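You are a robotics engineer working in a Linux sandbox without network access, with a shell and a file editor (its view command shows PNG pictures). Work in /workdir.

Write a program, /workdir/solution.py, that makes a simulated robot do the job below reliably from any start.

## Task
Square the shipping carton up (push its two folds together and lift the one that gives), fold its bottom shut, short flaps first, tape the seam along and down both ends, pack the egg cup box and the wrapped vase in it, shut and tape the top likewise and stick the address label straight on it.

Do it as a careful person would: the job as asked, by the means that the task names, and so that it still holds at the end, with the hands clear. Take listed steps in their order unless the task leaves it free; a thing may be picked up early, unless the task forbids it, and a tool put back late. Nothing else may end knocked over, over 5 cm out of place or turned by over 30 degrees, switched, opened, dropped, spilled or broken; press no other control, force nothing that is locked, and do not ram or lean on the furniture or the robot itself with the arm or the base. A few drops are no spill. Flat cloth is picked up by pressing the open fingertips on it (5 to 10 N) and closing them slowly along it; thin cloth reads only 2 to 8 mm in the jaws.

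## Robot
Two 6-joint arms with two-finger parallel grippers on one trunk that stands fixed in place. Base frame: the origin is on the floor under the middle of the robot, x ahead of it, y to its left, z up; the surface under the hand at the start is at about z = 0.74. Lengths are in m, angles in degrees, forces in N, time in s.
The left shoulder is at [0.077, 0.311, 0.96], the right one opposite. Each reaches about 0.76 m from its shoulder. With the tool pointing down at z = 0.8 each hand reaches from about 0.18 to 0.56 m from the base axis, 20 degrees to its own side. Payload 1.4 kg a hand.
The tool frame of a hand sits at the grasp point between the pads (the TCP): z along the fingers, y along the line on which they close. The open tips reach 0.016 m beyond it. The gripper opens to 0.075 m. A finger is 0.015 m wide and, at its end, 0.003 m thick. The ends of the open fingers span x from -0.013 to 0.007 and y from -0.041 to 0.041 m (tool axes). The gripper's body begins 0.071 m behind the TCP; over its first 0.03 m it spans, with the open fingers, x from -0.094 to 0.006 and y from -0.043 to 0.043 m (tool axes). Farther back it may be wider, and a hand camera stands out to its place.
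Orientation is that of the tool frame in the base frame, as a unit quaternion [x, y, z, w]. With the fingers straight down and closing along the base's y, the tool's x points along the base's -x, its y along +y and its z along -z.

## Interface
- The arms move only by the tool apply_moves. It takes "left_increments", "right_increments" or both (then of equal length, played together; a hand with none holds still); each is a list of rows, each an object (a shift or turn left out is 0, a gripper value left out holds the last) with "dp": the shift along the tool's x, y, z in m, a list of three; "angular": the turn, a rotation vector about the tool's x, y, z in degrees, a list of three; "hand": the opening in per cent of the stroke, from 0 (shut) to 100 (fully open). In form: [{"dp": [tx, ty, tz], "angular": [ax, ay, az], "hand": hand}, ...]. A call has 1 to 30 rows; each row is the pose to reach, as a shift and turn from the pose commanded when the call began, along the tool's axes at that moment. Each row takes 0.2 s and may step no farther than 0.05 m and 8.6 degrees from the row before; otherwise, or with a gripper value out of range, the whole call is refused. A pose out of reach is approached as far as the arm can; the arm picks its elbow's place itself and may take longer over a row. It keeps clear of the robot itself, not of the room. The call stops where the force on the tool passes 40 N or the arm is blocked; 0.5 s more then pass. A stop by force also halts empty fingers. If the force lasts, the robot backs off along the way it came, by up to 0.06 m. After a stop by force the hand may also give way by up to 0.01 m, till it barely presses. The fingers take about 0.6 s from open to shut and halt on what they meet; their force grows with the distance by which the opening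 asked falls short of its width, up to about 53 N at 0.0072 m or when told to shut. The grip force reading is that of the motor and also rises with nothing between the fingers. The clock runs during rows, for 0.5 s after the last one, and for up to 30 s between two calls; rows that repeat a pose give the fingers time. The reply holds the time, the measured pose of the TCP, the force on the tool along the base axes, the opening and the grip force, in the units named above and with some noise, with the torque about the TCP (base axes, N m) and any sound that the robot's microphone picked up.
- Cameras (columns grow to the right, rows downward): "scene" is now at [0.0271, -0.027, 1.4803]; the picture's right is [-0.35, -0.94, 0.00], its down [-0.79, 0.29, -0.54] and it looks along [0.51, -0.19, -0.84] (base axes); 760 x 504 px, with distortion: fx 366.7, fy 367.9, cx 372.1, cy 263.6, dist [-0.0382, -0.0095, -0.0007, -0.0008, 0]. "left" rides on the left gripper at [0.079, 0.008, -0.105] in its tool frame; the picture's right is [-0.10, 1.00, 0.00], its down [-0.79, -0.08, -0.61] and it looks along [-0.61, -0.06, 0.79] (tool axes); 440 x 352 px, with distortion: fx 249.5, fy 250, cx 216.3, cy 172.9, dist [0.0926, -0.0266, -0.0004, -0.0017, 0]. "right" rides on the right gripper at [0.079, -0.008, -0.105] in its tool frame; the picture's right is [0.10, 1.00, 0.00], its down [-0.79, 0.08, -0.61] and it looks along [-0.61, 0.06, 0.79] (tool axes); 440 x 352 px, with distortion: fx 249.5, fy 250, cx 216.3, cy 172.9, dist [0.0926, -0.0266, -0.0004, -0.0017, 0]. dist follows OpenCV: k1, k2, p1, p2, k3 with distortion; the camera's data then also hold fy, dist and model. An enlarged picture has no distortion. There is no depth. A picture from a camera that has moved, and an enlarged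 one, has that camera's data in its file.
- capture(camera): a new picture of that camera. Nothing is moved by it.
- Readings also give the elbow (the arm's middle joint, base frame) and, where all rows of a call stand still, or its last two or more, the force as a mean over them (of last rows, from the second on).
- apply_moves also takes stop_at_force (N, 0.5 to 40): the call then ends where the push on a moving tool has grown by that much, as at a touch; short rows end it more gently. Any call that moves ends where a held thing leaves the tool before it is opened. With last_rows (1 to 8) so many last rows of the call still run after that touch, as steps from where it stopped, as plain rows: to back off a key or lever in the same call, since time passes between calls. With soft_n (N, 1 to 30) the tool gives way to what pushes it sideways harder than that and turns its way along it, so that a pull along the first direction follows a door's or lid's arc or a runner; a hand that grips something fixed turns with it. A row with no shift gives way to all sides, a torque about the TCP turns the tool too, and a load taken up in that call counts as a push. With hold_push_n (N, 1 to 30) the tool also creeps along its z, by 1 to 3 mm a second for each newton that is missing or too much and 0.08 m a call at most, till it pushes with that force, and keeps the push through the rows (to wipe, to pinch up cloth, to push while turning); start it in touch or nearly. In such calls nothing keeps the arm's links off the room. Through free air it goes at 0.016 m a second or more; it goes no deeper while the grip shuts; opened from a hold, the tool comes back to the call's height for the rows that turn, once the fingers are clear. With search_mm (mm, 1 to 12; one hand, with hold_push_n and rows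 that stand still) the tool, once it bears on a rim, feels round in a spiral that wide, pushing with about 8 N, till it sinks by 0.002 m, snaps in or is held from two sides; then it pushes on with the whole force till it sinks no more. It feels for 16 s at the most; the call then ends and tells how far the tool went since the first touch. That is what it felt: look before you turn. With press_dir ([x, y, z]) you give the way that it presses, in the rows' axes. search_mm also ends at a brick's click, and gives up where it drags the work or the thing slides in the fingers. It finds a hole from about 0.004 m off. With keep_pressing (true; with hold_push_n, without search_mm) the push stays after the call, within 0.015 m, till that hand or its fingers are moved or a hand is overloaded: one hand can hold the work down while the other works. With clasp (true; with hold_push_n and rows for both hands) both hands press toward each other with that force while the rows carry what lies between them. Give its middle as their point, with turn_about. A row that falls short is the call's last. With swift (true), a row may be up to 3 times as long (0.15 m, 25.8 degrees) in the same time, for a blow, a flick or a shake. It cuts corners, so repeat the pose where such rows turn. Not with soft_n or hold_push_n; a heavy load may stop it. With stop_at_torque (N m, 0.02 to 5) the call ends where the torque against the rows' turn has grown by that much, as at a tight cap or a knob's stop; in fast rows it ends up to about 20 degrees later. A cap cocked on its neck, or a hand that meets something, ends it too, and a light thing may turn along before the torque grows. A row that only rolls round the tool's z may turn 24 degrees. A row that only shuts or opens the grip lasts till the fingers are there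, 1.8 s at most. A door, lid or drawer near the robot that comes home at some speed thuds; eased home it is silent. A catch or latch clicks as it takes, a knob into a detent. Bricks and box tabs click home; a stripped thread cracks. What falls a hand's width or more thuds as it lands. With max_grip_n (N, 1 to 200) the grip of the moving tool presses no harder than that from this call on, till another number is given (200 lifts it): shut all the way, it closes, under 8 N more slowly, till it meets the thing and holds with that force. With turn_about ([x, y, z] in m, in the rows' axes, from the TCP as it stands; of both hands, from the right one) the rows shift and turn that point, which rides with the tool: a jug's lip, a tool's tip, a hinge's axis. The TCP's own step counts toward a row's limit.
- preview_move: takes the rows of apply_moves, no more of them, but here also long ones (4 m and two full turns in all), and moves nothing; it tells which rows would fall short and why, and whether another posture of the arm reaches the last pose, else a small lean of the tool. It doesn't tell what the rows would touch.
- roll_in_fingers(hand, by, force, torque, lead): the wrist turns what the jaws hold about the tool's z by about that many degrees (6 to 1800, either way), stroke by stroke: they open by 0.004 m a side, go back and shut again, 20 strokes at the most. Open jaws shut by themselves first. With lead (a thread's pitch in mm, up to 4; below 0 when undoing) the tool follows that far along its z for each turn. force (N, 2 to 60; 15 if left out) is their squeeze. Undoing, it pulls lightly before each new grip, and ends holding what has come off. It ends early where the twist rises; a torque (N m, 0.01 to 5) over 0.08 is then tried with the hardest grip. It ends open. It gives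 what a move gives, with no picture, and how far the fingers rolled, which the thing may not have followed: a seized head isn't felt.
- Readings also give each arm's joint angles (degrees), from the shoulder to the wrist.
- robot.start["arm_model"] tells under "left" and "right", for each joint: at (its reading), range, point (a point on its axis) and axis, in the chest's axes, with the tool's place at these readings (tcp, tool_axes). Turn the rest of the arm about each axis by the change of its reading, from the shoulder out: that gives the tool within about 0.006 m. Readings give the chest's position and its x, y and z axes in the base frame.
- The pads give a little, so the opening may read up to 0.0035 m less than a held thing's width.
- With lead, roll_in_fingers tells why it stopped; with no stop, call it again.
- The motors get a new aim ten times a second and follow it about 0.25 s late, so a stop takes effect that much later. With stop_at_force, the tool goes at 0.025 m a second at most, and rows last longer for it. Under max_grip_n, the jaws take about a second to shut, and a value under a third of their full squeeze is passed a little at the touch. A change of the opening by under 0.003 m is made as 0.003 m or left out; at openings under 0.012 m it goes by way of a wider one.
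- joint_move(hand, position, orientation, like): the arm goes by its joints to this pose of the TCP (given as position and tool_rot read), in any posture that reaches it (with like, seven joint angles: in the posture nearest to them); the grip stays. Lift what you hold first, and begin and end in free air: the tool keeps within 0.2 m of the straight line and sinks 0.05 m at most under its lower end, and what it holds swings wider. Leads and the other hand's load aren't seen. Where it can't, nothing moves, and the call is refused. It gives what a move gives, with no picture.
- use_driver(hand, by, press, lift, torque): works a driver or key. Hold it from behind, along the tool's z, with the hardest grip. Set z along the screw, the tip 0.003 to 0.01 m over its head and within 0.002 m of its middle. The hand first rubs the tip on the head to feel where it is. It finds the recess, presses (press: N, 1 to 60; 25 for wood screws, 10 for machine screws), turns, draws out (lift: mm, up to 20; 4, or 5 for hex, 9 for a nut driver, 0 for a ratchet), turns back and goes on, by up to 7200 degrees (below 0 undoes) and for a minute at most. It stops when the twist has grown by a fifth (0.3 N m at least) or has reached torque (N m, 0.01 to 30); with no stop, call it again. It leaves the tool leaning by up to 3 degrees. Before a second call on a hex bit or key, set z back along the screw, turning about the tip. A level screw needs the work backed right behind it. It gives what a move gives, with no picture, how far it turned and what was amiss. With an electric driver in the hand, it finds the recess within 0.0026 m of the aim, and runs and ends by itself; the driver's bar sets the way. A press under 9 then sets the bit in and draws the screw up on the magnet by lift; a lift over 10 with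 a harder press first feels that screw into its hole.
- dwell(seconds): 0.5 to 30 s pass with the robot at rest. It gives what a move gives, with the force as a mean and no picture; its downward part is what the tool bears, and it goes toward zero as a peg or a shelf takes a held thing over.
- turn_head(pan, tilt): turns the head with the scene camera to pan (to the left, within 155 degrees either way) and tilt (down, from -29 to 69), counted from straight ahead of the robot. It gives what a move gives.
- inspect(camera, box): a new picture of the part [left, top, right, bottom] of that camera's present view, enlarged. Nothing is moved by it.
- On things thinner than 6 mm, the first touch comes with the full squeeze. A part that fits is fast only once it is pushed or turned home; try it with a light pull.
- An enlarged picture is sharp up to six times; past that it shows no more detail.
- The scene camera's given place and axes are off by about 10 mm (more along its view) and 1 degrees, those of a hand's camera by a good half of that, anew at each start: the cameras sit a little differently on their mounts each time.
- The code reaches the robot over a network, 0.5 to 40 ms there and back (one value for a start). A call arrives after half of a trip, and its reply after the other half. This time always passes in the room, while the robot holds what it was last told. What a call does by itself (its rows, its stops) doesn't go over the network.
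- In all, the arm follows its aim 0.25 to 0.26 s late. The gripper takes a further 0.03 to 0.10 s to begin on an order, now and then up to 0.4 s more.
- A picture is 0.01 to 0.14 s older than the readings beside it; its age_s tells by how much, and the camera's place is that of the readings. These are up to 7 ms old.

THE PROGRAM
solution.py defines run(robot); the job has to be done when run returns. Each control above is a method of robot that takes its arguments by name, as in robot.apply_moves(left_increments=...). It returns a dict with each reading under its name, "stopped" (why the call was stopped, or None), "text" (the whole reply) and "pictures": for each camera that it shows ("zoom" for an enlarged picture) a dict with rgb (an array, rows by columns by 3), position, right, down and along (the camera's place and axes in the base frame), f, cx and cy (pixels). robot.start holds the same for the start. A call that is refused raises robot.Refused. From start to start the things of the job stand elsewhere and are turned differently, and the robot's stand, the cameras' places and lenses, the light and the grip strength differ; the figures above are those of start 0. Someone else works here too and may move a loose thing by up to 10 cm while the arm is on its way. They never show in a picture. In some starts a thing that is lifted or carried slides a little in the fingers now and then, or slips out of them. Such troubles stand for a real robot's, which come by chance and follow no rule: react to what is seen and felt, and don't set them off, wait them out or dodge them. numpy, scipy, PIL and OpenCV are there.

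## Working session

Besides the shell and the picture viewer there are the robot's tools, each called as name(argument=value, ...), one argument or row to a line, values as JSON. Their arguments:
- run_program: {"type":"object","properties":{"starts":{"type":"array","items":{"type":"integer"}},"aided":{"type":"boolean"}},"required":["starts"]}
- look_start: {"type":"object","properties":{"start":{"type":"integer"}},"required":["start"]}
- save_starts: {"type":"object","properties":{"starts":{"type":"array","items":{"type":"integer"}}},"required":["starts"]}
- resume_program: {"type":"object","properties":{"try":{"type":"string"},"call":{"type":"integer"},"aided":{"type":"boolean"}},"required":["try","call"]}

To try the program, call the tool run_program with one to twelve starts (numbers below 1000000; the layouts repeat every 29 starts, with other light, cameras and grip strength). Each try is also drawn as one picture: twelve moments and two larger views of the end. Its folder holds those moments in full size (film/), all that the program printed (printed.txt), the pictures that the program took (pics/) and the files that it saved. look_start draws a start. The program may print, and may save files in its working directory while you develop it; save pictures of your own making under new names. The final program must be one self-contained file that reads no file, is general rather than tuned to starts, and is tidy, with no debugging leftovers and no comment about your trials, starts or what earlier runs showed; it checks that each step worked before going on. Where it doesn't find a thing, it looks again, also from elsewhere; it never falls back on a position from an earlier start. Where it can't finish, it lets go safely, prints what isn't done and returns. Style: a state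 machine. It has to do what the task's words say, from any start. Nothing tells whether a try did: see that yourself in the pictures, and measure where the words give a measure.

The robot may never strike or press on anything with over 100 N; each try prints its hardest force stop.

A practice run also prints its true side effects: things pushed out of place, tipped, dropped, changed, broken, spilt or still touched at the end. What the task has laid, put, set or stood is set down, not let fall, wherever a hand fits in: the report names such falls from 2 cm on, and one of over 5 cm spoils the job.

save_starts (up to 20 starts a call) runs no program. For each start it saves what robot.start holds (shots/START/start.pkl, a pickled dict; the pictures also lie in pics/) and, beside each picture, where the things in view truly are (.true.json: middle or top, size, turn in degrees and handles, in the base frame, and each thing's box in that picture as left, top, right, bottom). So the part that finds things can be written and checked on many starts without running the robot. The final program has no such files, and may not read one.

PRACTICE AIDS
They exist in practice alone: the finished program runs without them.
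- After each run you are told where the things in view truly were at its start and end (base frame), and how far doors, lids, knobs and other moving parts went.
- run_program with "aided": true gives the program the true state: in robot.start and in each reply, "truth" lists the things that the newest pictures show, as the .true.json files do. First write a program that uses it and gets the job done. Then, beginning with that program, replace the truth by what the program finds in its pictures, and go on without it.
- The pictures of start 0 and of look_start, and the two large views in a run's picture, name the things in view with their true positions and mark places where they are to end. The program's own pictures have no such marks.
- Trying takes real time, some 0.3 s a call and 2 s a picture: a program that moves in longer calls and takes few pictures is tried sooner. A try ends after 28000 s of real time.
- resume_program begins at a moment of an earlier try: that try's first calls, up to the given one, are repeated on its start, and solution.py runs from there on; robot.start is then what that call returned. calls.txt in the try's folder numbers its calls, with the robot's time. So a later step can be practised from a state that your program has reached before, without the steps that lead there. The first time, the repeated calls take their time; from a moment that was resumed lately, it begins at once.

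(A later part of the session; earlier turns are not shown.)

```bash
cd /workdir; wc -l dev/src/*.py; cat dev/src/60_flaps.py
```

```text
   103 dev/src/10_geometry.py
   208 dev/src/20_arm.py
   242 dev/src/30_rig.py
   181 dev/src/40_vision.py
   192 dev/src/45_things.py
   377 dev/src/48_eyes.py
   184 dev/src/50_wares.py
   178 dev/src/55_square.py
   130 dev/src/60_flaps.py
   369 dev/src/70_tape.py
    82 dev/src/80_label.py
   393 dev/src/90_job.py
  2639 total
# ------------------------------------------------------------------- skills: the standing carton

def fold_short_flaps(rig, box, hold):
    """Bend both short flaps far in, so that they spring back level; the lesser angle reached."""
    point = np.array([0.003, 0, 0.016])

    def hinge(arm):
        return box.at(-arm.side * LONG / 2, -arm.side * 0.004, box.high)

    def tips(angle, force=0.0, off=0.0, up=0.0):
        pitch, leg = np.interp(angle, (0, 90, 130), (40, 55, 60)), {}
        for arm in rig.arms:
            inward = arm.side * box.ex
            along, onto = sin(angle) * inward + cos(angle) * Z, cos(angle) * inward - sin(angle) * Z
            axes = frame(cos(14) * (cos(pitch) * inward - sin(pitch) * Z) + sin(14) * box.ey,
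                         x=-sin(pitch) * inward - cos(pitch) * Z)
            leg[arm] = Goal(hinge(arm) + 0.045 * along - (0.004 + off) * onto + up * Z, axes, 0, force * onto, point)
        return leg

    rig.fly(tips(0, 0, 0.05, 0.04))
    rig.move(tips(0, 0, 0.02))
    rig.settle(*rig.arms)
    rig.move(tips(0), speed=0.04)
    rig.track(*[tips(angle, force) for angle, force in (
        (10, 1), (20, 1.5), (30, 2), (45, 2), (60, 2.5), (75, 3), (90, 3), (105, 3), (120, 3.5), (135, 4),
        (150, 4.5), (150, 4.5))], speed=0.04)
    rig.wait(hold)
    reached = min(atan2(arm.side * (arm.at(point) - hinge(arm)) @ box.ex, (arm.at(point) - hinge(arm))[2]) % 360
                  for arm in rig.arms)
    rig.relax()
    rig.move(tips(130, 2), tips(110, 1), tips(90), tips(70, 0, 0.02), tips(30, 0, 0.05, 0.04), speed=0.08)
    rig.rest()
    return reached


def swivel(rig, box, to):
    """Pinch the upright back flap and slide the carton round till it stands as `to` does."""
    arm = rig.left

    def pinch(part, up=0.0, width=None):
        place, leans = box.toward(to, part), (1 - part) * 0.05 * sin(max(box.flaps[3] - 5, 0))
        return {arm: Goal(place.at(-0.03, SHORT / 2 + 0.0015 - leans, box.high + 0.05 + up), aim(place.yaw, 42), width)}

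    rig.fly(pinch(0, 0.052, 0.053))
    rig.settle(arm)
    rig.track(pinch(0), speed=0.08)
    rig.settle(arm)
    rig.jaws(arm, 0, force=20)
    check_pinched(arm)
    rig.move(*[pinch(part) for part in np.linspace(0, 1, 7)[1:]], speed=0.08, turn=25)
    rig.settle(arm)
    rig.jaws(arm, 0.045)
    rig.move(pinch(1, 0.055))
    rig.rest(arm)


def fold_long_flaps(rig, box, hold):
    """Fold both long flaps down on the short ones; how far above the hinges the higher tip stayed."""
    def tips(inward, up, force=0.0):
        angle = max(0, atan2(inward, up))
        return {arm: Goal(box.at(0, arm.side * (0.075 + 0.002 * cos(angle) - inward), box.high + 0.003 + up),
                          aim(box.yaw - 48 * arm.side, 35), 0,
                          -force * (arm.side * cos(angle) * box.ey + sin(angle) * Z), TIP) for arm in rig.arms}

    rig.fly(tips(-0.04, 0.1))
    rig.move(tips(-0.025, 0.046))
    rig.settle(*rig.arms)
    rig.track(tips(-0.01, 0.046), tips(0, 0.046), speed=0.04)
    rig.track(tips(0.008, 0.046, 3), tips(0.02, 0.045, 5), tips(0.032, 0.04, 5.5), tips(0.041, 0.031, 5.5),
              tips(0.047, 0.021, 5.5), tips(0.049, 0.011, 5.5), tips(0.049, 0.002, 6), tries=2, speed=0.04)
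    rig.move(tips(0.049, 0, 8))
    rig.wait(hold)
    short = max(arm.at(TIP)[2] for arm in rig.arms) - TABLE - box.high
    rig.relax()
    rig.move(tips(0.046, 0.012, 2), tips(0.04, 0.03), tips(0.02, 0.06), tips(-0.04, 0.09), speed=0.08)
    rig.rest()
    return short


def swing(rig, box, to, force):
    """Take the shut carton between two fingertips and slide it round till it stands as `to` does.

    The hands are rolled, so that their cameras pass over the label feeder.
    """
    def tips(part, off=0.0, press=0.0, up=0.0):
        place = box.toward(to, part)
        return {arm: Goal(place.at(0, arm.side * (0.0765 + off), box.high - 0.05 + up),
                          aim(place.yaw - 58 * arm.side, 45, -70 * arm.side), 0, -arm.side * press * place.ey, TIP)
                for arm in rig.arms}

    rig.fly(tips(0, 0.05, 0, 0.1))
    rig.move(tips(0, 0.025))
    rig.settle(*rig.arms)
    rig.move(tips(0), tips(0, 0, force), speed=0.04)
    rig.track(*[tips(part, 0, force) for part in (0.25, 0.5, 0.75, 1, 1)], speed=0.06, turn=20, bearing=True)
    rig.move(tips(1), tips(1, 0.025), speed=0.05)
    rig.relax()
    rig.move(tips(1, 0.05, 0, 0.1))
    rig.rest()


def turn_over(rig, box):
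    """Lift the carton between two fingertips on its long walls and roll it onto its taped bottom."""
    def tip(arm, pitch, high, angle, off=0.0, force=0.0, lean=12):
        way = cos(pitch) * box.ex - sin(pitch) * Z
        return Goal(box.at(0, arm.side * (0.0745 + off), high),
                    frame(sin(lean) * way - arm.side * cos(lean) * box.ey,
                          x=cos(325 - angle) * box.ex + sin(325 - angle) * Z),
                    0, force * (0.047 * Z - arm.side * box.ey), TIP)

    def room(arm, pitch):
        goals = tip(arm, pitch, before, 0, 0.02), tip(arm, pitch, 0.155, 30), tip(arm, pitch, after, 180, 0.02)
        return min(arm.room(goal.point, goal.axes, TIP) for goal in goals) - abs(pitch - 50) / 20

    def tips(*pose, **more):
        return {arm: tip(arm, pitch, *pose, **more) for arm, pitch in pitches.items()}

    before, after, force = 0.106, 0.075, 9.5
    pitches = {arm: max(range(20, 81, 5), key=lambda pitch: room(arm, pitch)) for arm in rig.arms}
    rig.fly(tips(0.2, 0, 0.05, lean=30))
    rig.move(tips(before + 0.02, 0, 0.025, lean=20), tips(before, 0, 0.015))
    rig.settle(*rig.arms)
    rig.move(tips(before, 0), tips(before, 0, 0, force), speed=0.04)
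    rig.move(*[tips(high, angle, 0, force) for high, angle in (
        (0.13, 0), (0.155, 30), (0.155, 90), (0.15, 150), (0.125, 180), (after + 0.015, 180))], speed=0.06, turn=25)
    rig.move(tips(after - 0.002, 180, 0, force), tips(after, 180), tips(after, 180, 0.02), speed=0.04)
    rig.relax()
    rig.move(tips(after + 0.04, 175, 0.03, lean=20), tips(0.2, 120, 0.05, lean=30))
    rig.rest()
```

```bash
cd /workdir; cat tmp/fl.py; cat dev/src/50_wares.py
```

```text
import re,glob,numpy as np
for r in sorted(glob.glob('runs/13[3-8]_*')):
    try: L=open(r+'/trace.txt').read().splitlines()
    except: continue
    out=[];cur=None;lastbox=''
    for l in L:
        if 'find_box' in l:
            if cur is not None:
                m=re.search(r'find_box \(\[(.*?)\], (-?\d+)\).*flaps \[(.*?)\]',l)
                sh=np.array(eval('['+m[1]+']'))-cur['p']
                out.append('[%s n%d F%.0f/%.0f lag%.0f mv%.0f/%d -> %s]'%(cur['short'],cur['n'],cur['F'][0],cur['F'][1],cur['lag'],1000*np.linalg.norm(sh),int(m[2])-cur['yaw'],' '.join(x.strip()[:-2] for x in m[3].split(',')[2:])))
                cur=None
            lastbox=l
        if 'fold_long_flaps' in l:
            if cur is None:
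                m=re.search(r'find_box \(\[(.*?)\], (-?\d+)\) skew (-?\d+)',lastbox)
                sh=re.findall(r'[lr][tb]=(-?\d+)',lastbox)
                cur=dict(n=0,F=[0,0],lag=0,p=np.array(eval('['+m[1]+']')),yaw=int(m[2]),short='sk%s '%m[3]+'/'.join(sh))
            cur['n']+=1
            for i,f in enumerate(re.findall(r'F\[(.*?)\]',l)):
                f=np.array(eval(f)); cur['F'][i if ' l [' in l else 1]=max(cur['F'][i if ' l [' in l else 1],np.linalg.norm(f[:2]))
            for d in re.findall(r'd\[(.*?)\]',l): cur['lag']=max(cur['lag'],np.linalg.norm(eval(d)))
    print(r[5:],*out)
# ------------------------------------------------------------------------- skills: calibrating

def calibrate(rig, eyes, flat):
    """Show the flat carton to each camera and the fingertips to the head; True if all agrees."""
    sightings = Calibration(eyes, flat)
    sightings.add_carton(eyes.look(flat.centre, 0.65))
    for arm in rig.arms:
        for turn in (25, -35):
            yaw = yaw_of(flat.centre - arm.base) + turn * arm.side
            views = [Goal(at_height(flat.centre - back * heading(yaw), 0.99),
                          aim(yaw, atan2(0.35, back + 0.08) + 24), 0)
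                     for back in (0.2, 0.26, 0.14, 0.32, 0.08, 0.38, 0.02)]
            rig.fly({arm: arm.first_in_reach(views)})
            picture = eyes.picture(arm)
            sightings.add_carton(picture)
            sightings.add_tip(picture, arm)
        rig.rest(arm)
    for spots in ([(0.45, 0.13, 0.97), (0.45, -0.11, 0.97)], [(0.36, 0.14, 0.86), (0.34, -0.07, 0.87)],
                  [(0.57, 0.14, 0.86), (0.56, -0.06, 0.87)], [(0.42, 0.48, 0.86), (0.52, -0.3, 0.95)]):
        rig.fly({arm: Goal(spot, aim(yaw_of(spot - arm.base) - 45 * arm.side, 20, 90 * arm.side), at=TIP)
                 for arm, spot in zip(rig.arms, spots)})
        for arm in rig.arms:
            sightings.add_tip(eyes.look(arm.at(TIP), 0.2), arm)
    agreed = sightings.solve()
    rig.wait(0.5)
    for arm in rig.arms:
        arm.stay()
    rig.rest()
    return agreed


# ------------------------------------------------------------------------------ skills: the wares

class Grasp:
    """A grip across a ware: `along` from its middle, leaning back along it and tilted across it."""

    def __init__(self, ware, lean, tilt, along):
        self.ware, self.lean, self.tilt, self.along = ware, lean, tilt, along
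        self.loose, self.firm = ware.size[1] + 0.014, abs(tilt) <= 20

    def goal(self, centre, yaw, up=0.0, width=None, tilt=None, down=0):
        """The hand's goal for the ware at this place; the lower fingertip keeps off the table."""
        tilt = self.tilt if tilt is None else tilt
        lowest = 0.005 + ((width or self.loose) / 2 + 0.003) * abs(sin(tilt)) + 0.007 * sin(self.lean)
        up += max(-self.ware.grip_depth, lowest - self.ware.size[2] / 2)
        return Goal(centre + self.along * heading(yaw) + up * Z,
                    rot(heading(yaw), tilt) @ aim(yaw, 90 - self.lean), width, -down * Z, TIP)


def plan_grasp(arm, item, along):
    """The most upright grasp of the item that the arm reaches, at best this far along it, and the hand's yaw."""
    choices = itertools.product(range(0, 46, 5), range(-44, 45, 4), (along, -0.02, 0.02))
    for choice in sorted(choices, key=lambda choice: choice[0] + 3 * abs(choice[1]) + 700 * abs(choice[2] - along)):
        grasp = Grasp(item.ware, *choice)
        for yaw in sorted((item.yaw, item.yaw + 180), key=lambda yaw: abs(wrap(yaw))):
            goals = grasp.goal(item.centre, yaw), hover(grasp.goal(item.centre, yaw))
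            if all(arm.room(goal.point, goal.axes, TIP) >= 4 for goal in goals):
                return grasp, yaw
    raise Trouble(f"the {item.ware.name} is out of reach")


def hover(goal, width=OPEN):
    return Goal(goal.point + goal.axes @ (0.02, 0, -0.11), goal.axes, width, at=TIP)


def seek(rig, eyes, ware):
    """Find a ware with the head's camera, or else with that of the left hand."""
    arm = rig.left
    rig.aside(arm)
    try:
        return eyes.find_item(ware)
    except Trouble:
        for spot in np.array([(0.27, 0.6, 1), (0.42, 0.47, 1), (0.45, 0.27, 1), (0.38, 0.05, 1)]):
            rig.fly({arm: Goal(spot, aim(yaw_of(spot - arm.base), 70), OPEN)})
            seen = eyes.item_under(arm, Item(ware, *spot[:2], 0))
            if seen:
                return seen
        raise


def take_hold(rig, eyes, item, along):
    """Close the left hand on the item, after checking from above it that it still lies there."""
    arm = rig.left
    rig.relax()
    for _ in range(4):
        grasp, yaw = plan_grasp(arm, item, along)
        rig.fly({arm: hover(grasp.goal(item.centre, yaw))})
        rig.settle(arm)
        seen = eyes.item_under(arm, item)
        if not seen:
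            seen = seek(rig, eyes, item.ware)
            rig.fly({arm: hover(grasp.goal(item.centre, yaw))})
        if norm(seen.point - item.point) < 0.015 and abs(wrap(seen.yaw - yaw, 180)) < 6:
            break
        item = seen
    else:
        raise Trouble(f"the {item.ware.name} keeps moving")
    centre = (item.centre + seen.centre) / 2
    above = grasp.goal(centre, yaw, width=OPEN)
    above.point = above.point - 0.045 * above.axes[:, 2]
    rig.move({arm: above}, speed=0.1)
    rig.settle(arm)
    rig.track({arm: grasp.goal(centre, yaw, width=OPEN)}, speed=0.05)
    if arm.lag() @ arm.axes[:, 2] > 0.015:
        raise Trouble(f"the fingers landed on the {item.ware.name}")
    rig.move({arm: grasp.goal(centre, yaw, width=grasp.loose)})
    rig.settle(arm)
    rig.jaws(arm, 0, force=20 if grasp.firm else 6)
    check_held(arm, item.ware)
    return grasp


def lift(rig, grasp):
    arm = rig.left
    arm.carry(1)
    rig.move({arm: hover(Goal(arm.aimed(TIP), arm.wanted[1]), None)}, speed=0.1)
    check_held(arm, grasp.ware)


def draw_nearer(rig):
    """Slide what the left hand holds toward its shoulder and let go of it."""
    arm = rig.left
    way = unit((arm.base - arm.position) * (1, 1, 0))
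    rig.track(*[{arm: Goal(arm.aimed() + far * way, push=0.7 * way - Z)} for far in (0.03, 0.06, 0.09)],
              speed=0.05, bearing=True)
    rig.jaws(arm, OPEN)
    rig.relax()
    rig.move({arm: hover(Goal(arm.aimed(TIP), arm.wanted[1]))}, speed=0.1)


def check_held(arm, ware):
    if not ware.size[2] - 0.008 < arm.width < OPEN - 0.004:
        raise Trouble(f"the {ware.name} is not in the hand")


def set_down(rig, grasp, place):
    """Lay the held ware on the table as `place` lies."""
    arm = rig.left

    def over(up, **more):
        return {arm: grasp.goal(place.centre, place.yaw, up, tilt=grasp.tilt / 2, **more)}

    rig.fly(over(0.09))
    check_held(arm, grasp.ware)
    rig.track(over(0.025), speed=0.1)
    arm.carry()
    rig.track(over(0, down=1), speed=0.04)
    rig.jaws(arm, OPEN)
    rig.move({arm: hover(over(0)[arm])}, speed=0.1)


def lay_in(rig, grasp, box, side):
    """Lay the held ware on the carton's floor, along the long wall on this side.

    The hand comes upright on the way down: only so does it fit between the short flaps.  By the
    left wall it stops a little higher, to keep the wrist off their edges.
    """
    arm, (_, width, high) = rig.left, grasp.ware.size

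    def over(up, forward=0):
        part = np.clip((0.2 - up) / 0.12, 0, 1)
        across = side * part * (0.06 - width / 2 - 0.15 * max(up - 0.025, 0))
        return {arm: Goal(box.at(0, across, 0.019 + high / 2 + up),
                          rot(box.ex, 11 * side * part) @ aim(box.yaw, 74 + 18 * part + forward))}

    rig.fly({arm: Goal([0.38, 0.38, 1.0], aim(box.yaw, 74))}, over(0.215))
    rig.settle(arm)
    check_held(arm, grasp.ware)
    for up in (0.14, 0.08, 0.05, 0.025, 0.008 * (side > 0)):
        rig.track(over(up), speed=0.08 if up > 0.06 else 0.04)
        if arm.lag()[2] < -0.012:
            break
    if arm.position[2] > TABLE + 0.1:
        raise Trouble(f"the {grasp.ware.name} does not go down into the carton")
    arm.carry()
    rig.move({arm: Goal(arm.aimed() - 0.004 * side * box.ey, width=arm.width + 0.011)}, max_grip_n=200)
    for forward in (0, 5, 8):
        rig.move(over(0.05, forward), speed=0.05)
        if arm.lag()[2] < 0.009:
            break
        rig.move(over(up, forward), speed=0.05)
    rig.move(over(0.08), over(0.14), over(0.19), speed=0.1)
```

```bash
cd /workdir; cat dev/src/90_job.py; sed -i 's/13\[3-8\]_/139_/' tmp/fl.py; python3 tmp/fl.py
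```

```text
# ----------------------------------------------------------------------------- the state machine

class State(enum.Enum):
    SURVEY = "find the things"
    CLEAR = "move the wares out of the way"
    DRAW_IN = "draw the flat carton into place"
    OPEN_UP = "push the carton open"
    SQUARE = "square the carton"
    STAND_UP = "stand the carton up"
    FOLD_SHORT = "fold the short flaps"
    FOLD_LONG = "fold the long flaps"
    REACH_GUN = "get the tape gun within reach"
    TAKE_GUN = "take the tape gun"
    SET_GUN = "set the tape gun on the carton"
    TAPE_UP = "tape up the far end"
    TAPE_ALONG = "tape along the seam"
    TAPE_OVER = "tape over the near edge"
    TAPE_DOWN = "tape down the near end"
    CUT_TAPE = "cut the tape"
    CHECK_TAPE = "check the taped seam"
    LAY_GUN = "lay the tape gun down"
    TURN_OVER = "turn the carton over"
    FETCH = "pick up a ware"
    PACK = "pack a ware"
    TAKE_LABEL = "take the label"
    STICK_LABEL = "lay the label on the carton"
    RUB_LABEL = "press the label down"
    TIDY = "put the tape gun back"
    DONE = "finish"


class Step(enum.Enum):
    SQUARE = "squaring the carton up"
    BOTTOM = "shutting and taping its bottom"
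    PACK = "packing the wares"
    TOP = "shutting and taping its top"
    LABEL = "sticking the label on straight"
    TIDY = "putting the tape gun back"


class Job:
    """One method for each state: it looks, acts, checks the outcome and names the next state.

    The states from FOLD_SHORT to LAY_GUN are run twice, for the bottom and for the top.
    """

    VISITS = 16
    TIED_BY_TAPE = (State.TAPE_UP, State.TAPE_ALONG, State.TAPE_OVER, State.TAPE_DOWN, State.CUT_TAPE)
    AFTER_TROUBLE = {State.OPEN_UP: State.SQUARE, **dict.fromkeys((State.TAKE_GUN, *TIED_BY_TAPE), State.REACH_GUN)}
    PARKING = ((0.31, 0.58, 40), (0.42, 0.49, 40))
    TAPING_PLACE = Placed(0.445, -0.005, -24)

    def __init__(self, robot):
        self.rig = Rig(robot)
        self.eyes = Eyes(self.rig)
        self.state, self.visits, self.bottom_up = State.SURVEY, collections.Counter(), True
        self.to_do, self.parked, self.unpacked = list(Step), {}, []
        self.tube = self.box = self.grasp = self.taping = self.label_roll = None
        self.gun = self.gun_home = self.held = self.feeder = self.trouble = None

    def tries(self):
        return self.visits[self.state, self.bottom_up]

    def step(self):
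        self.visits[self.state, self.bottom_up] += 1
        try:
            self.state, self.trouble = getattr(self, self.state.name.lower())(), None
        except Trouble as trouble:
            self.trouble = trouble
            print(f"Trouble while trying to {self.state.value}: {trouble}.")
            for _ in range(3):
                with contextlib.suppress(Trouble):
                    self.recover()
                    break

    def recover(self):
        """Get ready to try the state again; while tape ties the gun to the carton, stay on it."""
        self.rig.ease()
        if self.state in self.TIED_BY_TAPE and self.rig.right.weight:
            self.taping.hold_again()
            return
        self.state = self.AFTER_TROUBLE.get(self.state, self.state)
        self.rig.withdraw()

    def give_up(self):
        """Lay down what the hands carry and bring them clear."""
        rig = self.rig
        print(f"Could not {self.state.value}.")
        with contextlib.suppress(Trouble):
            if self.state in self.TIED_BY_TAPE:
                self.taping.lift_off()
        for _ in range(4):
            with contextlib.suppress(Trouble):
                rig.ease()
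                rig.withdraw()
                self.put_gun_down(homeward=True)
                if rig.left.weight:
                    set_down(rig, self.grasp, self.parking_for(self.grasp.ware))
                    rig.rest()
                return

    # Making room and squaring up

    def survey(self):
        rig, eyes = self.rig, self.eyes
        rig.aside()
        if not calibrate(rig, eyes, eyes.find_flat()) and self.tries() < 2:
            return State.SURVEY
        rig.aside()
        self.tube = eyes.find_flat()
        eyes.note_backdrop(self.tube)
        self.gun_home = eyes.find_gun()
        self.feeder = Feeder(eyes.find_label())
        return State.CLEAR

    def parking_for(self, ware):
        return Item(ware, *self.PARKING[[*self.parked, ware].index(ware)])

    def pick_up(self, item, along=0.0):
        """Lift the item; if it lies too awkwardly for that, only slide it nearer and say no."""
        self.grasp = take_hold(self.rig, self.eyes, item, along)
        if self.grasp.firm:
            lift(self.rig, self.grasp)
        else:
            draw_nearer(self.rig)
        return self.grasp.firm

    def clear(self):
        rig, eyes = self.rig, self.eyes
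        if not rig.left.weight:
            items = [seek(rig, eyes, ware) for ware in (EGG_BOX, VASE) if ware not in self.parked]
            if not self.pick_up(min(items, key=lambda item: norm(item.point - rig.left.base))):
                return State.CLEAR
        place = self.parking_for(self.grasp.ware)
        set_down(rig, self.grasp, place)
        seen = eyes.item_under(rig.left, place) or seek(rig, eyes, place.ware)
        if norm(seen.point - place.point) > 0.03:
            raise Trouble(f"the {place.ware.name} is not where it was laid")
        self.parked[place.ware] = seen
        if len(self.parked) < 2:
            return State.CLEAR
        rig.rest()
        return State.DRAW_IN

    def draw_in(self):
        to = np.array([0.42, max(0.08, self.feeder.left_edge + 0.26), TABLE])
        for _ in range(8):
            self.tube = flat = self.eyes.find_flat()
            turn, far = wrap(-90 - flat.yaw), norm(to - flat.centre)
            if abs(turn) < 4 and far < 0.015:
                return State.OPEN_UP
            drag_flat(self.rig, flat, to, 0 if far > 0.04 and abs(turn) > 25 else np.clip(turn, -45, 45))
        return State.DRAW_IN

    def open_up(self):
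        flat = self.tube
        self.tube = Tube(*flat.at(-0.014)[:2], flat.yaw, 55)
        pop_open(self.rig, flat, (0.008, 0.007, 0.009)[(self.tries() - 1) % 3])
        return State.SQUARE

    def square(self):
        rig, eyes = self.rig, self.eyes
        self.tube = eyes.find_tube(self.tube)
        if self.tube.angle > 80:
            return State.STAND_UP
        if self.tube.angle < 25:
            return State.DRAW_IN
        to = Tube(self.tube.point[0], max(0.125, self.feeder.left_edge + 0.29), -90, self.tube.angle)
        if self.tube.point[1] > to.point[1] + 0.03:
            shove(rig, self.tube, to)
            self.tube = eyes.find_tube(to)
        set_square(rig, self.tube, 25)
        self.tube = Tube(*self.tube.at(-0.012)[:2], self.tube.yaw, 88)
        return State.SQUARE

    def stand_up(self):
        """A carton that still lies has the outline of a standing one whose long flaps are spread wide."""
        rig, eyes = self.rig, self.eyes
        place = Box(0.4, 0, -90, Box.ON_FLAPS, self.tube.angle - 90)
        self.box = eyes.measure_box(place) if self.tries() > 1 else None
        if self.box and min(self.box.flaps[2:]) > -18:
            self.to_do.remove(Step.SQUARE)
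            return State.FOLD_SHORT
        self.tube = eyes.find_tube(self.tube)
        stand_up(rig, self.tube, place)
        return State.STAND_UP

    # Shutting and taping

    def bring(self, place):
        """Slide the standing carton to this place, unless it is there."""
        for _ in range(3):
            self.box = self.eyes.find_box(self.box)
            if self.box.near(place, 0.018, 5):
                return
            before, self.box = self.box, self.box.changed(place)
            if before.flaps[3] < 25:
                swivel(self.rig, before, place)
            else:
                swing(self.rig, before, place, 3 if self.bottom_up else 4.5)
        self.box = self.eyes.find_box(self.box)

    def fold_short(self):
        self.bring(Placed(0.412, 0.005, -90))
        reached = fold_short_flaps(self.rig, self.box, 15)
        self.box = self.box.changed(flaps=(90, 90, 0, 0))
        return State.FOLD_LONG if reached > 125 else State.FOLD_SHORT

    def fold_long(self):
        self.put_gun_down()
        self.bring(self.TAPING_PLACE)
        self.box = self.box.changed(flaps=(90, 90, 30, 30))
        short = fold_long_flaps(self.rig, self.box, 10)
        self.box = self.eyes.find_box(self.box.changed(flaps=(90, 90, 53, 53)))
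        return State.REACH_GUN if short < 0.02 and min(self.box.flaps[2:]) > 46 else State.FOLD_LONG

    def look_at_gun(self):
        """Find the lying gun; where someone else has moved it, its home moves along."""
        self.rig.aside(self.rig.right)
        before, self.gun, home = self.gun, self.eyes.find_gun(), self.gun_home
        if isinstance(self.trouble, GunMoved):
            self.gun_home = Gun(*(home.point + self.gun.point - before.point)[:2],
                                home.yaw + self.gun.yaw - before.yaw)
        self.rig.rest(self.rig.right)

    def reach_gun(self):
        if not self.rig.right.weight:
            self.look_at_gun()
            if not handle_tilt(self.rig.right, self.gun):
                coax_gun(self.rig, self.eyes, self.gun, self.feeder)
                return State.REACH_GUN
        return State.TAKE_GUN

    def take_gun(self):
        rig = self.rig
        if not rig.right.weight:
            self.held = HeldGun()
            lift_gun(rig, self.eyes, self.gun, self.feeder)
        self.held = self.eyes.gun_in_hand(rig.right, self.held) or self.held
        if not -12 < self.held.values[2] < 11.5 and self.tries() < 6:
            self.put_gun_down()
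            return State.REACH_GUN
        return State.SET_GUN

    def put_gun_down(self, homeward=False):
        """Lay the gun where it was taken, or as near to its home as the hand can lay it."""
        arm = self.rig.right
        if arm.weight:
            self.held = self.eyes.gun_in_hand(arm, self.held) or self.held
            wanted = self.gun_home if homeward else self.gun
            lay_gun(self.rig, self.held, *laying_place(arm, self.held, wanted, self.feeder))

    def set_gun(self):
        rig, eyes = self.rig, self.eyes
        if not rig.right.weight:
            return State.REACH_GUN
        self.box = eyes.find_box(self.box)
        ready = self.box.near(self.TAPING_PLACE, 0.028, 8) and min(self.box.flaps[2:]) > 43
        if not ready and self.tries() < 4:
            return State.FOLD_LONG
        self.taping = Taping(rig, self.box, self.held)
        self.taping.approach()
        self.held = self.taping.held = eyes.gun_in_hand(rig.right, self.held) or self.held
        self.taping.find_the_end()
        return State.TAPE_UP

    def tape_up(self):
        self.taping.up_the_end()
        return State.TAPE_ALONG

    def tape_along(self):
        self.taping.along_the_seam()
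        return State.TAPE_OVER

    def tape_over(self):
        self.taping.over_the_edge()
        return State.TAPE_DOWN

    def tape_down(self):
        self.taping.down_the_end()
        return State.CUT_TAPE

    def cut_tape(self):
        if not self.trouble:
            self.taping.cut()
        return State.CHECK_TAPE

    def check_tape(self):
        if not self.trouble:
            self.taping.lift_off()
        self.box = self.eyes.find_box(self.box.changed(flaps=(90, 90, 75, 75)))
        if min(self.box.flaps[2:]) < 72 or not self.taping.whole:
            return State.FOLD_LONG
        if self.eyes.tape_depth(self.box) < (0.05 if self.tries() == 1 else 0.032):
            return State.SET_GUN
        self.box = self.box.changed(flaps=(90, 90, 90, 90))
        self.to_do.remove(Step.BOTTOM if self.bottom_up else Step.TOP)
        return State.LAY_GUN

    def lay_gun(self):
        self.put_gun_down(homeward=not self.bottom_up)
        return State.TURN_OVER if self.bottom_up else State.TAKE_LABEL

    # Packing and finishing

    def turn_over(self):
        self.box = self.eyes.find_box(self.box)
        if self.eyes.stands_open(self.box):
            self.box, self.bottom_up = Box(*self.box.point[:2], self.box.yaw, Box.ON_BOTTOM), False
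            return State.FETCH
        self.bring(Placed(0.43, np.clip(self.feeder.left_edge + 0.305, 0.14, 0.165), 20))
        turn_over(self.rig, self.box)
        return State.TURN_OVER

    def fetch(self):
        """Take a ware off its middle, so that in the carton it leaves one short flap room to bend far in."""
        rig, eyes = self.rig, self.eyes
        rig.rest(rig.left)
        self.box = eyes.find_box(self.box)
        self.unpacked = [ware for ware in (VASE, EGG_BOX) if not eyes.shows_inside(ware, self.box)]
        if not self.unpacked:
            self.to_do.remove(Step.PACK)
            return State.FOLD_SHORT
        ware = self.unpacked[0]
        item, self.parked[ware] = self.parked[ware] or seek(rig, eyes, ware), None
        return State.PACK if self.pick_up(item, 0.016) else State.FETCH

    def pack(self):
        if self.rig.left.weight:
            self.box = self.eyes.find_box(self.box)
            lay_in(self.rig, self.grasp, self.box, -1 if len(self.unpacked) > 1 else 1)
        return State.FETCH

    def take_label(self):
        rig, eyes = self.rig, self.eyes
        self.bring(Placed(0.45, 0.02, 22))
        rig.aside(rig.right)
        label = eyes.find_label()
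        rig.rest(rig.right)
        if norm(label.point - self.box.point) < 0.15:
            return State.RUB_LABEL
        self.label_roll = peel_label(rig, eyes, label)
        return State.STICK_LABEL

    def label_place(self):
        return Label(*self.box.at(0, -0.017)[:2], self.box.yaw, self.box.high + 0.001)

    def stick_label(self):
        rig = self.rig
        rig.fly({rig.right: Goal([0.3, 0.02, 1.04], aim(70, 0, self.label_roll), at=TIP)})
        held = self.eyes.label_in_hand(rig.right, self.label_roll)
        if held:
            lay_label(rig, self.label_place(), held)
        rig.rest()
        return State.RUB_LABEL

    def rub_label(self):
        rig, eyes = self.rig, self.eyes
        self.box = eyes.find_box(self.box)
        label = eyes.measure_label(self.label_place())
        if not label:
            return State.TAKE_LABEL
        for along in (0.04, 0, -0.04):
            press_on(rig, label, along)
            let_up(rig)
        rig.rest(rig.left)
        if abs(wrap(label.yaw - self.box.yaw, 180)) < 8:
            self.to_do.remove(Step.LABEL)
        return State.TIDY

    def tidy(self):
        self.look_at_gun()
        rig, eyes, gun = self.rig, self.eyes, self.gun
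        shift, turn = self.gun_home.centre - gun.centre, wrap(self.gun_home.yaw - gun.yaw)
        if norm(shift) < 0.033 and abs(turn) <= 23:
            self.to_do.remove(Step.TIDY)
            return State.DONE
        if abs(turn) > 23 and turn_gun(rig, eyes, gun, turn):
            return State.TIDY
        if turn < -23 or shift @ unit(gun.point - rig.right.base) < -0.01:
            gun_nearer(rig, eyes, gun, 0.03)
        else:
            gun_farther(rig, eyes, gun, shift, turn)
        return State.TIDY


def run(robot):
    job = Job(robot)
    while job.state is not State.DONE and job.tries() < Job.VISITS:
        job.step()
    if job.state is not State.DONE:
        job.give_up()
    print(f"Not done: {', '.join(step.value for step in job.to_do)}." if job.to_do else "The job is done.")
139_start1166 [sk-3 91/90 n19 F8/10 lag15 mv2/0 -> 55 53] [sk2 89/89/89/81 n24 F15/20 lag72 mv35/8 -> 52 44] [sk2 89/89/89/87 n24 F4/5 lag16 mv0/-1 -> 54 54]
139_start1186 [sk-3 90/90 n19 F8/9 lag11 mv3/1 -> 55 53] [sk2 89/91/89/81 n21 F16/22 lag49 mv67/3 -> 44 40] [sk2 89/90/89/87 n24 F4/7 lag19 mv0/0 -> 54 53]
139_start2900 [sk-3 91/88 n19 F7/9 lag12 mv0/1 -> 55 53] [sk2 89/89/89/81 n22 F14/18 lag52 mv73/1 -> 39 86] [sk2 89/89/89/85 n23 F6/6 lag18 mv9/-4 -> 53 53]
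139_start2905 [sk-3 90/90 n20 F9/9 lag13 mv4/0 -> 53 54] [sk2 89/90/89/81 n22 F16/19 lag39 mv22/-3 -> 41 63] [sk1 89/90/89/86 n24 F4/6 lag18 mv3/0 -> 53 54]
139_start2908
139_start2912 [sk-3 90/91 n16 F7/7 lag11 mv1/0 -> 55 53] [sk3 89/89/89/81 n23 F15/18 lag46 mv5/0 -> 54 54]
139_start2942 [sk-3 91/90 n19 F7/8 lag13 mv2/0 -> 55 53] [sk2 89/88/89/81 n19 F16/21 lag46 mv24/4 -> 34 42] [sk2 89/88/89/87 n24 F3/8 lag14 mv6/2 -> 53 53]
139_start2945 [sk-3 90/90 n21 F8/9 lag17 mv3/1 -> 53 52] [sk2 89/89/89/81 n23 F16/19 lag51 mv6/4 -> 54 53]
139_start2947 [sk-2 88/90 n23 F9/9 lag15 mv2/0 -> 59 58] [sk3 89/81/89/82 n22 F11/13 lag16 mv6/3 -> 55 54]
139_start2950 [sk-3 90/89 n21 F7/9 lag16 mv6/0 -> 54 54] [sk2 89/89/89/81 n19 F18/24 lag59 mv25/3 -> 36 45] [sk1 89/89/89/87 n24 F3/4 lag17 mv0/0 -> 54 54]
139_start2953 [sk-3 89/90 n17 F8/7 lag11 mv2/1 -> 54 54] [sk3 89/89/89/81 n24 F14/17 lag69 mv62/-7 -> 30 51]
139_start2956 [sk-3 91/91 n19 F8/10 lag14 mv3/1 -> 54 54] [sk2 89/91/89/81 n23 F15/18 lag62 mv67/-9 -> 31 50]
```

```bash
cd /workdir; cat dev/src/80_label.py; cat dev/src/30_rig.py
```

```text
# ---------------------------------------------------------------------------- skills: the label

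def under_label(width, roll, deep=HeldLabel.DEEP):
    """The point of the lower finger on which the label's edge lies."""
    return np.array([0, -width / 2 * np.sign(roll), 0.016 - deep])


def raised(far_end, place, angle):
    """Where the crease beside the fingers is, with the label's far end down and the rest raised."""
    return far_end - 2 * Label.STRIP * (cos(angle) * place.ex - sin(angle) * Z)


def peel_label(rig, eyes, label):
    """Lift the label's overhanging end with one finger, pinch it and peel the rest off the feeder.

    Tells which way the hand is rolled.
    """
    arm = rig.right
    crease = label.centre - Label.STRIP / 2 * label.ex

    def edge(angle, back=0.0, up=0.0, width=0.042):
        point = crease - Label.STRIP * (cos(angle) * label.ex - sin(angle) * Z) - back * label.ex + up * Z
        return {arm: Goal(point, aim(label.yaw, pitch, roll), width, at=under_label(width, roll))}

    def room(pitch, roll):
        return min(arm.room(label.centre - 0.07 * label.ex + up * Z, aim(label.yaw, pitch, roll)) for up in (0, 0.09))

    pitch, roll = max(itertools.product((40, 45, 50, 55), (90, -90)),
                      key=lambda pose: min(room(*pose), 12) - abs(pose[0] - 43) / 5 - pose[1] / 900)
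    rig.fly(edge(0, 0, 0.09))
    if not eyes.label_under(arm, label):
        raise Trouble("the label is no longer there")
    rig.move(edge(0, 0.022, 0.02))
    rig.settle(arm)
    rig.track(edge(0, 0.02, -0.005), edge(0, 0, -0.005), speed=0.04)
    rig.settle(arm, within=0.002)
    rig.track(*[edge(pitch * part) for part in (0.33, 0.66, 0.9)], speed=0.03)
    rig.move(*[edge(pitch * 0.9, width=width) for width in (0.03, 0.02, 0.01, 0)], speed=0.02, max_grip_n=20)
    rig.wait(1)
    far_end = label.centre + (Label.LENGTH / 2 + 0.004) * label.ex
    rig.move(*[{arm: Goal(raised(far_end, label, angle), at=HeldLabel(roll).crease)} for angle in (15, 30, 45)],
             speed=0.04)
    rig.go(arm, arm.aimed() + 0.06 * Z, speed=0.08)
    return roll


def lay_label(rig, place, held):
    """Lay the label down from its far end on, pin it with the left hand and let go of it."""
    right = rig.right

    def lowered(angle, up=0.0):
        far_end = place.centre + (Label.LENGTH / 2 - 0.003 * angle / 45) * place.ex
        return {right: Goal(raised(far_end, place, angle) + up * Z, aim(place.yaw, 35, held.roll) @ held.twist.T,
                            at=held.crease)}

    rig.move(lowered(45, 0.06), by_joints=True)
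    rig.track(lowered(45, 0.012), speed=0.06)
    rig.settle(right, within=0.002)
    rig.track(lowered(45), lowered(30, -0.002), lowered(15, -0.004), lowered(0, -0.003), speed=0.03)
    press_on(rig, place, 0.035)
    tip = right.aimed(TIP)
    rig.move(*[{right: Goal(tip, width=width, at=under_label(width, held.roll, 0))}
               for width in (0.008, 0.016, 0.024)], speed=0.03, max_grip_n=200)
    rig.go(right, right.aimed() - 0.035 * place.ex + 0.005 * Z, speed=0.03)
    rig.go(right, right.aimed() - 0.02 * place.ex + 0.08 * Z)
    rig.rest(right)
    let_up(rig)


def press_on(rig, label, along):
    """Press the left fingertips on the label, this far from its middle."""
    arm, point = rig.left, label.centre + along * label.ex
    rig.fly({arm: Goal(point + 0.03 * Z, aim(label.yaw - 55, 55), 0, at=TIP)})
    rig.settle(arm, within=0.005)
    rig.move({arm: Goal(point, at=TIP)}, {arm: Goal(point, push=-6 * Z, at=TIP)}, speed=0.04)


def let_up(rig):
    arm = rig.left
    rig.move({arm: Goal(at=TIP)}, {arm: Goal(arm.aimed() + 0.035 * Z)})


# -------------------------------------------------------------------------------------- motion

class Rig:
    """Moves both arms along legs; a leg is a dict that gives some arms a Goal each."""

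    ROW_TIME, ROWS, ROW_SHIFT, ROW_TURN, ROW_FORCE = 0.2, 28, 0.046, 8, 4
    ASTRAY = 0.075

    def __init__(self, robot):
        self.robot = robot
        self.left, self.right = self.arms = Arm("left"), Arm("right")
        self.sounds = collections.Counter()
        for arm in self.arms:
            arm.read(robot.start)
            arm.sent = arm.reading[1]
            arm.stay()

    def call(self, name, **arguments):
        try:
            reply = getattr(self.robot, name)(**arguments)
        except self.robot.Refused as refusal:
            raise Trouble(f"{name} was refused: {refusal}") from refusal
        if "left_position" in reply:
            for arm in self.arms:
                arm.read(reply)
        for line in re.findall(r"heard:(.*)", reply.get("text", "")):
            self.sounds.update(re.findall(r"\w+", line))
        return reply

    def heard(self, sound):
        """How often this sound came since the last time of asking."""
        return self.sounds.pop(sound, 0)

    def wait(self, seconds):
        self.call("dwell", seconds=seconds)

    def move(self, *legs, speed=0.15, turn=35, by_joints=False, **options):
        """Play the legs one after the other, in straight lines or by the joints."""
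        arms = [arm for arm in self.arms if any(arm in leg for leg in legs)]
        rows = {arm: [] for arm in arms}
        plan = {arm: (arm.wanted, arm.wrench) for arm in arms}
        for leg in legs:
            paths = {arm: Path(arm, *plan[arm], leg.get(arm, Goal(push=None)), by_joints)
                     for arm in arms}
            count = max(path.rows_needed(speed, turn) for path in paths.values())
            for arm, path in paths.items():
                rows[arm] += [path.row(i / count) for i in range(1, count + 1)]
                plan[arm] = path.end, path.wrenches[1]
        commands = {arm: self._lead(arm, rows[arm]) for arm in arms}
        for arm in arms:
            arm.wanted, arm.wrench = plan[arm]
        self._send(commands, options)
        for arm in arms:
            if norm(arm.lag()) > self.ASTRAY:
                raise Trouble(f"the {arm.name} hand is held off its way")

    @staticmethod
    def _lead(arm, rows):
        """The joint angles to send so that the soft joints come to those wanted."""
        last = arm.joints_for(*arm.wanted) if arm.leaves_from is None else arm.leaves_from
        arm.leaves_from, commands = None, []
        for q, wrench, width in rows:
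            arm.drag, last = np.clip(arm.drag + (q - last) / 0.4, -1, 1), q
            led = q + arm.deflection(q, wrench) + arm.FRICTION * arm.drag + arm.bias
            commands.append((np.clip(led - arm.offsets, arm.low + 1, arm.high - 1), width,
                             arm.spare_lead(q, wrench)))
        return commands

    def _spread(self, commands):
        """The commands with more rows put in where a step is too long."""
        last = {arm: arm.sent for arm in commands}
        spread = {arm: [] for arm in commands}
        for row in zip(*commands.values()):
            parts = 1
            for arm, (q, *_) in zip(commands, row):
                start, end = arm.pose_at(last[arm]), arm.pose_at(q)
                parts = max(parts, int(np.ceil(max(norm(end[0] - start[0]) / self.ROW_SHIFT,
                                                   angle_between(start[1], end[1]) / self.ROW_TURN))))
            for arm, (q, *more) in zip(commands, row):
                spread[arm] += [(part, *more) for part in np.linspace(last[arm], q, parts + 1)[1:]]
                last[arm] = q
        return spread

    def _play(self, batch, options):
        """Make one call.

        An arm that ends it far behind its lead counts as blocked, so spare lead is taken back.
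        """
        slacken, steps = any(rows[-1][2].any() for rows in batch.values()), {}
        for arm, rows in batch.items():
            arm.joints_before, arm.short_move = arm.joints, len(rows) <= 6
            q, width, arm.slack = rows[-1]
            rows = rows + slacken * [rows[-1], (q - arm.slack, width, None)]
            steps[arm], arm.sent = arm.increments(rows), rows[-1][0]
        reply = self.call("apply_moves", **{f"{arm.name}_increments": steps[arm] for arm in steps}, **options)
        if not reply["stopped"]:
            for arm in steps:
                self._check_reached(arm, len(steps[arm]), reply["text"])
        return reply["stopped"]

    def _send(self, commands, options):
        """Send the commands, so many rows a call.

        Empty fingers that were astride something also count as having lost it; they go on.
        """
        while any(commands.values()):
            commands = self._spread(commands)
            stopped = self._play({arm: rows[:self.ROWS] for arm, rows in commands.items()}, options)
            if not stopped:
                commands = {arm: rows[self.ROWS:] for arm, rows in commands.items()}
                continue
            for arm in self.arms:
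                arm.sent, arm.adrift = arm.reading[1], True
            lost = re.search(r"row (\d+).*held thing left", stopped)
            if not lost or any(arm.weight for arm in commands):
                for arm in self.arms:
                    arm.stay()
                raise Trouble(f"the move was stopped: {stopped}")
            commands = {arm: rows[int(lost[1]) - 1:] for arm, rows in commands.items()}

    def _check_reached(self, arm, last_row, text):
        short = re.search(rf"{arm.name} hand out of reach[^:]*:([^(]*)(.*)", text)
        if short and (str(last_row) in re.findall(r"\d+", short[1]) or "other arm" in short[2]):
            arm.sent, arm.adrift = arm.reading[1], True
            self.anchor(arm)
            raise Trouble(f"the {arm.name} arm is in the robot's own way")

    def go(self, arm, *goal, speed=0.15, turn=35, **more):
        """Move one arm in a straight line."""
        self.move({arm: Goal(*goal, **more)}, speed=speed, turn=turn)

    def fly(self, *legs):
        """Move briskly through free air, by the joints."""
        self.move(*legs, speed=0.22, turn=40, by_joints=True)

    def jaws(self, arm, width, force=200):
        self.move({arm: Goal(width=width, push=None)}, max_grip_n=force)

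    def settle(self, *arms, within=0.003):
        """Take up what the arms are still off their goals."""
        for _ in range(3):
            off = [arm for arm in arms
                   if norm(arm.lag()) > within or angle_between(arm.wanted[1], arm.axes) > 1.5]
            if not off:
                return
            for arm in off:
                arm.learn()
            self.move({arm: Goal(push=None) for arm in off})

    def track(self, *legs, tries=1, within=0.005, bearing=False, **pace):
        """Play the legs one call each, learning from each call what the joints trail."""
        for leg in legs:
            for _ in range(tries):
                for arm in leg:
                    arm.learn(bearing)
                self.move(leg, **pace)
                if all(norm(arm.lag(goal.at)) < within for arm, goal in leg.items()):
                    break

    def relax(self):
        for arm in self.arms:
            arm.relax()

    def rest(self, *arms):
        """Bring these hands (or both) up beside the work."""
        self.relax()
        self.fly({arm: arm.rests for arm in arms or self.arms})
        for arm in arms or self.arms:
            arm.adrift |= norm(arm.lag()) > 0.025
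            self.anchor(arm)

    def anchor(self, arm):
        """After a stop, what the arm was last told is known only roughly: tell it anew."""
        if arm.adrift:
            position, axes = arm.read_pose(arm.sent)
            position = position + arm.reading[0] - arm.read_pose(arm.reading[1])[0]
            self.call("joint_move", hand=arm.name, position=position.tolist(), like=list(arm.posture),
                      orientation=Rotation.from_matrix(axes).as_quat().tolist())
            arm.adrift = False

    def aside(self, *arms):
        """Swing these hands (or both) out of the head's view."""
        self.fly({arm: Goal([0.21, 0.56 * arm.side, 1.0], aim(60 * arm.side, 55))
                  for arm in arms or self.arms})

    def ease(self):
        """Stop pushing where the hands are, and note what is no longer between the fingers."""
        for arm in self.arms:
            arm.stay()
        with contextlib.suppress(Trouble):
            self.move({arm: Goal() for arm in self.arms})
        for arm in self.arms:
            if arm.width < 0.012:
                arm.carry()

    def withdraw(self):
        """Let go of what is not being carried, back the hands off and rest them."""
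        for arm in self.arms:
            if not arm.weight and arm.width > 0.0008:
                self.jaws(arm, min(arm.width + 0.015, OPEN))
        for back, up in ((0.035, 0.01), (0.015, 0.08), (0, 0.08)):
            for arm in self.arms:
                point = arm.aimed() - back * (not arm.weight) * arm.wanted[1][:, 2] + up * Z
                if point[2] < arm.rests.point[2] + 0.1 and arm.room(point, arm.wanted[1]) > 0:
                    self.go(arm, point, speed=0.08)
        self.rest()


class Path:
    """One arm's part of a leg."""

    def __init__(self, arm, start, wrench, goal, by_joints):
        self.arm, self.start, self.goal, self.by_joints = arm, start, goal, by_joints
        axes = start[1] if goal.axes is None else goal.axes
        begin = start[0] + start[1] @ goal.at
        self.points = begin, begin if goal.point is None else np.asarray(goal.point, float)
        self.end = self.points[1] - axes @ goal.at, axes
        self.joints = arm.joints_for(*start), arm.joints_for(*self.end)
        self.turn = rotvec(axes @ start[1].T)
        self.wrenches = wrench, (wrench if goal.push is None
                                 else np.r_[goal.push, np.cross(axes @ goal.at, goal.push)])

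    def rows_needed(self, speed, turn):
        shift = max(norm(self.end[0] - self.start[0]), norm(self.points[1] - self.points[0]))
        angle = max(norm(self.turn), self.by_joints * np.abs(self.joints[1] - self.joints[0]).max())
        force = np.abs(self.wrenches[1] - self.wrenches[0])[:3].max()
        rows = max(shift / speed / Rig.ROW_TIME, angle / turn / Rig.ROW_TIME, force / Rig.ROW_FORCE)
        return max(1, int(np.ceil(rows - 1e-6)))

    def row(self, part):
        """Joint angles, wrench and opening this far along."""
        def between(ends):
            return ends[0] + (ends[1] - ends[0]) * part

        if self.by_joints:
            q = between(self.joints)
        else:
            axes = turned(self.turn * part) @ self.start[1]
            q = self.arm.joints_for(between(self.points) - axes @ self.goal.at, axes)
        return q, between(self.wrenches), self.goal.width
```

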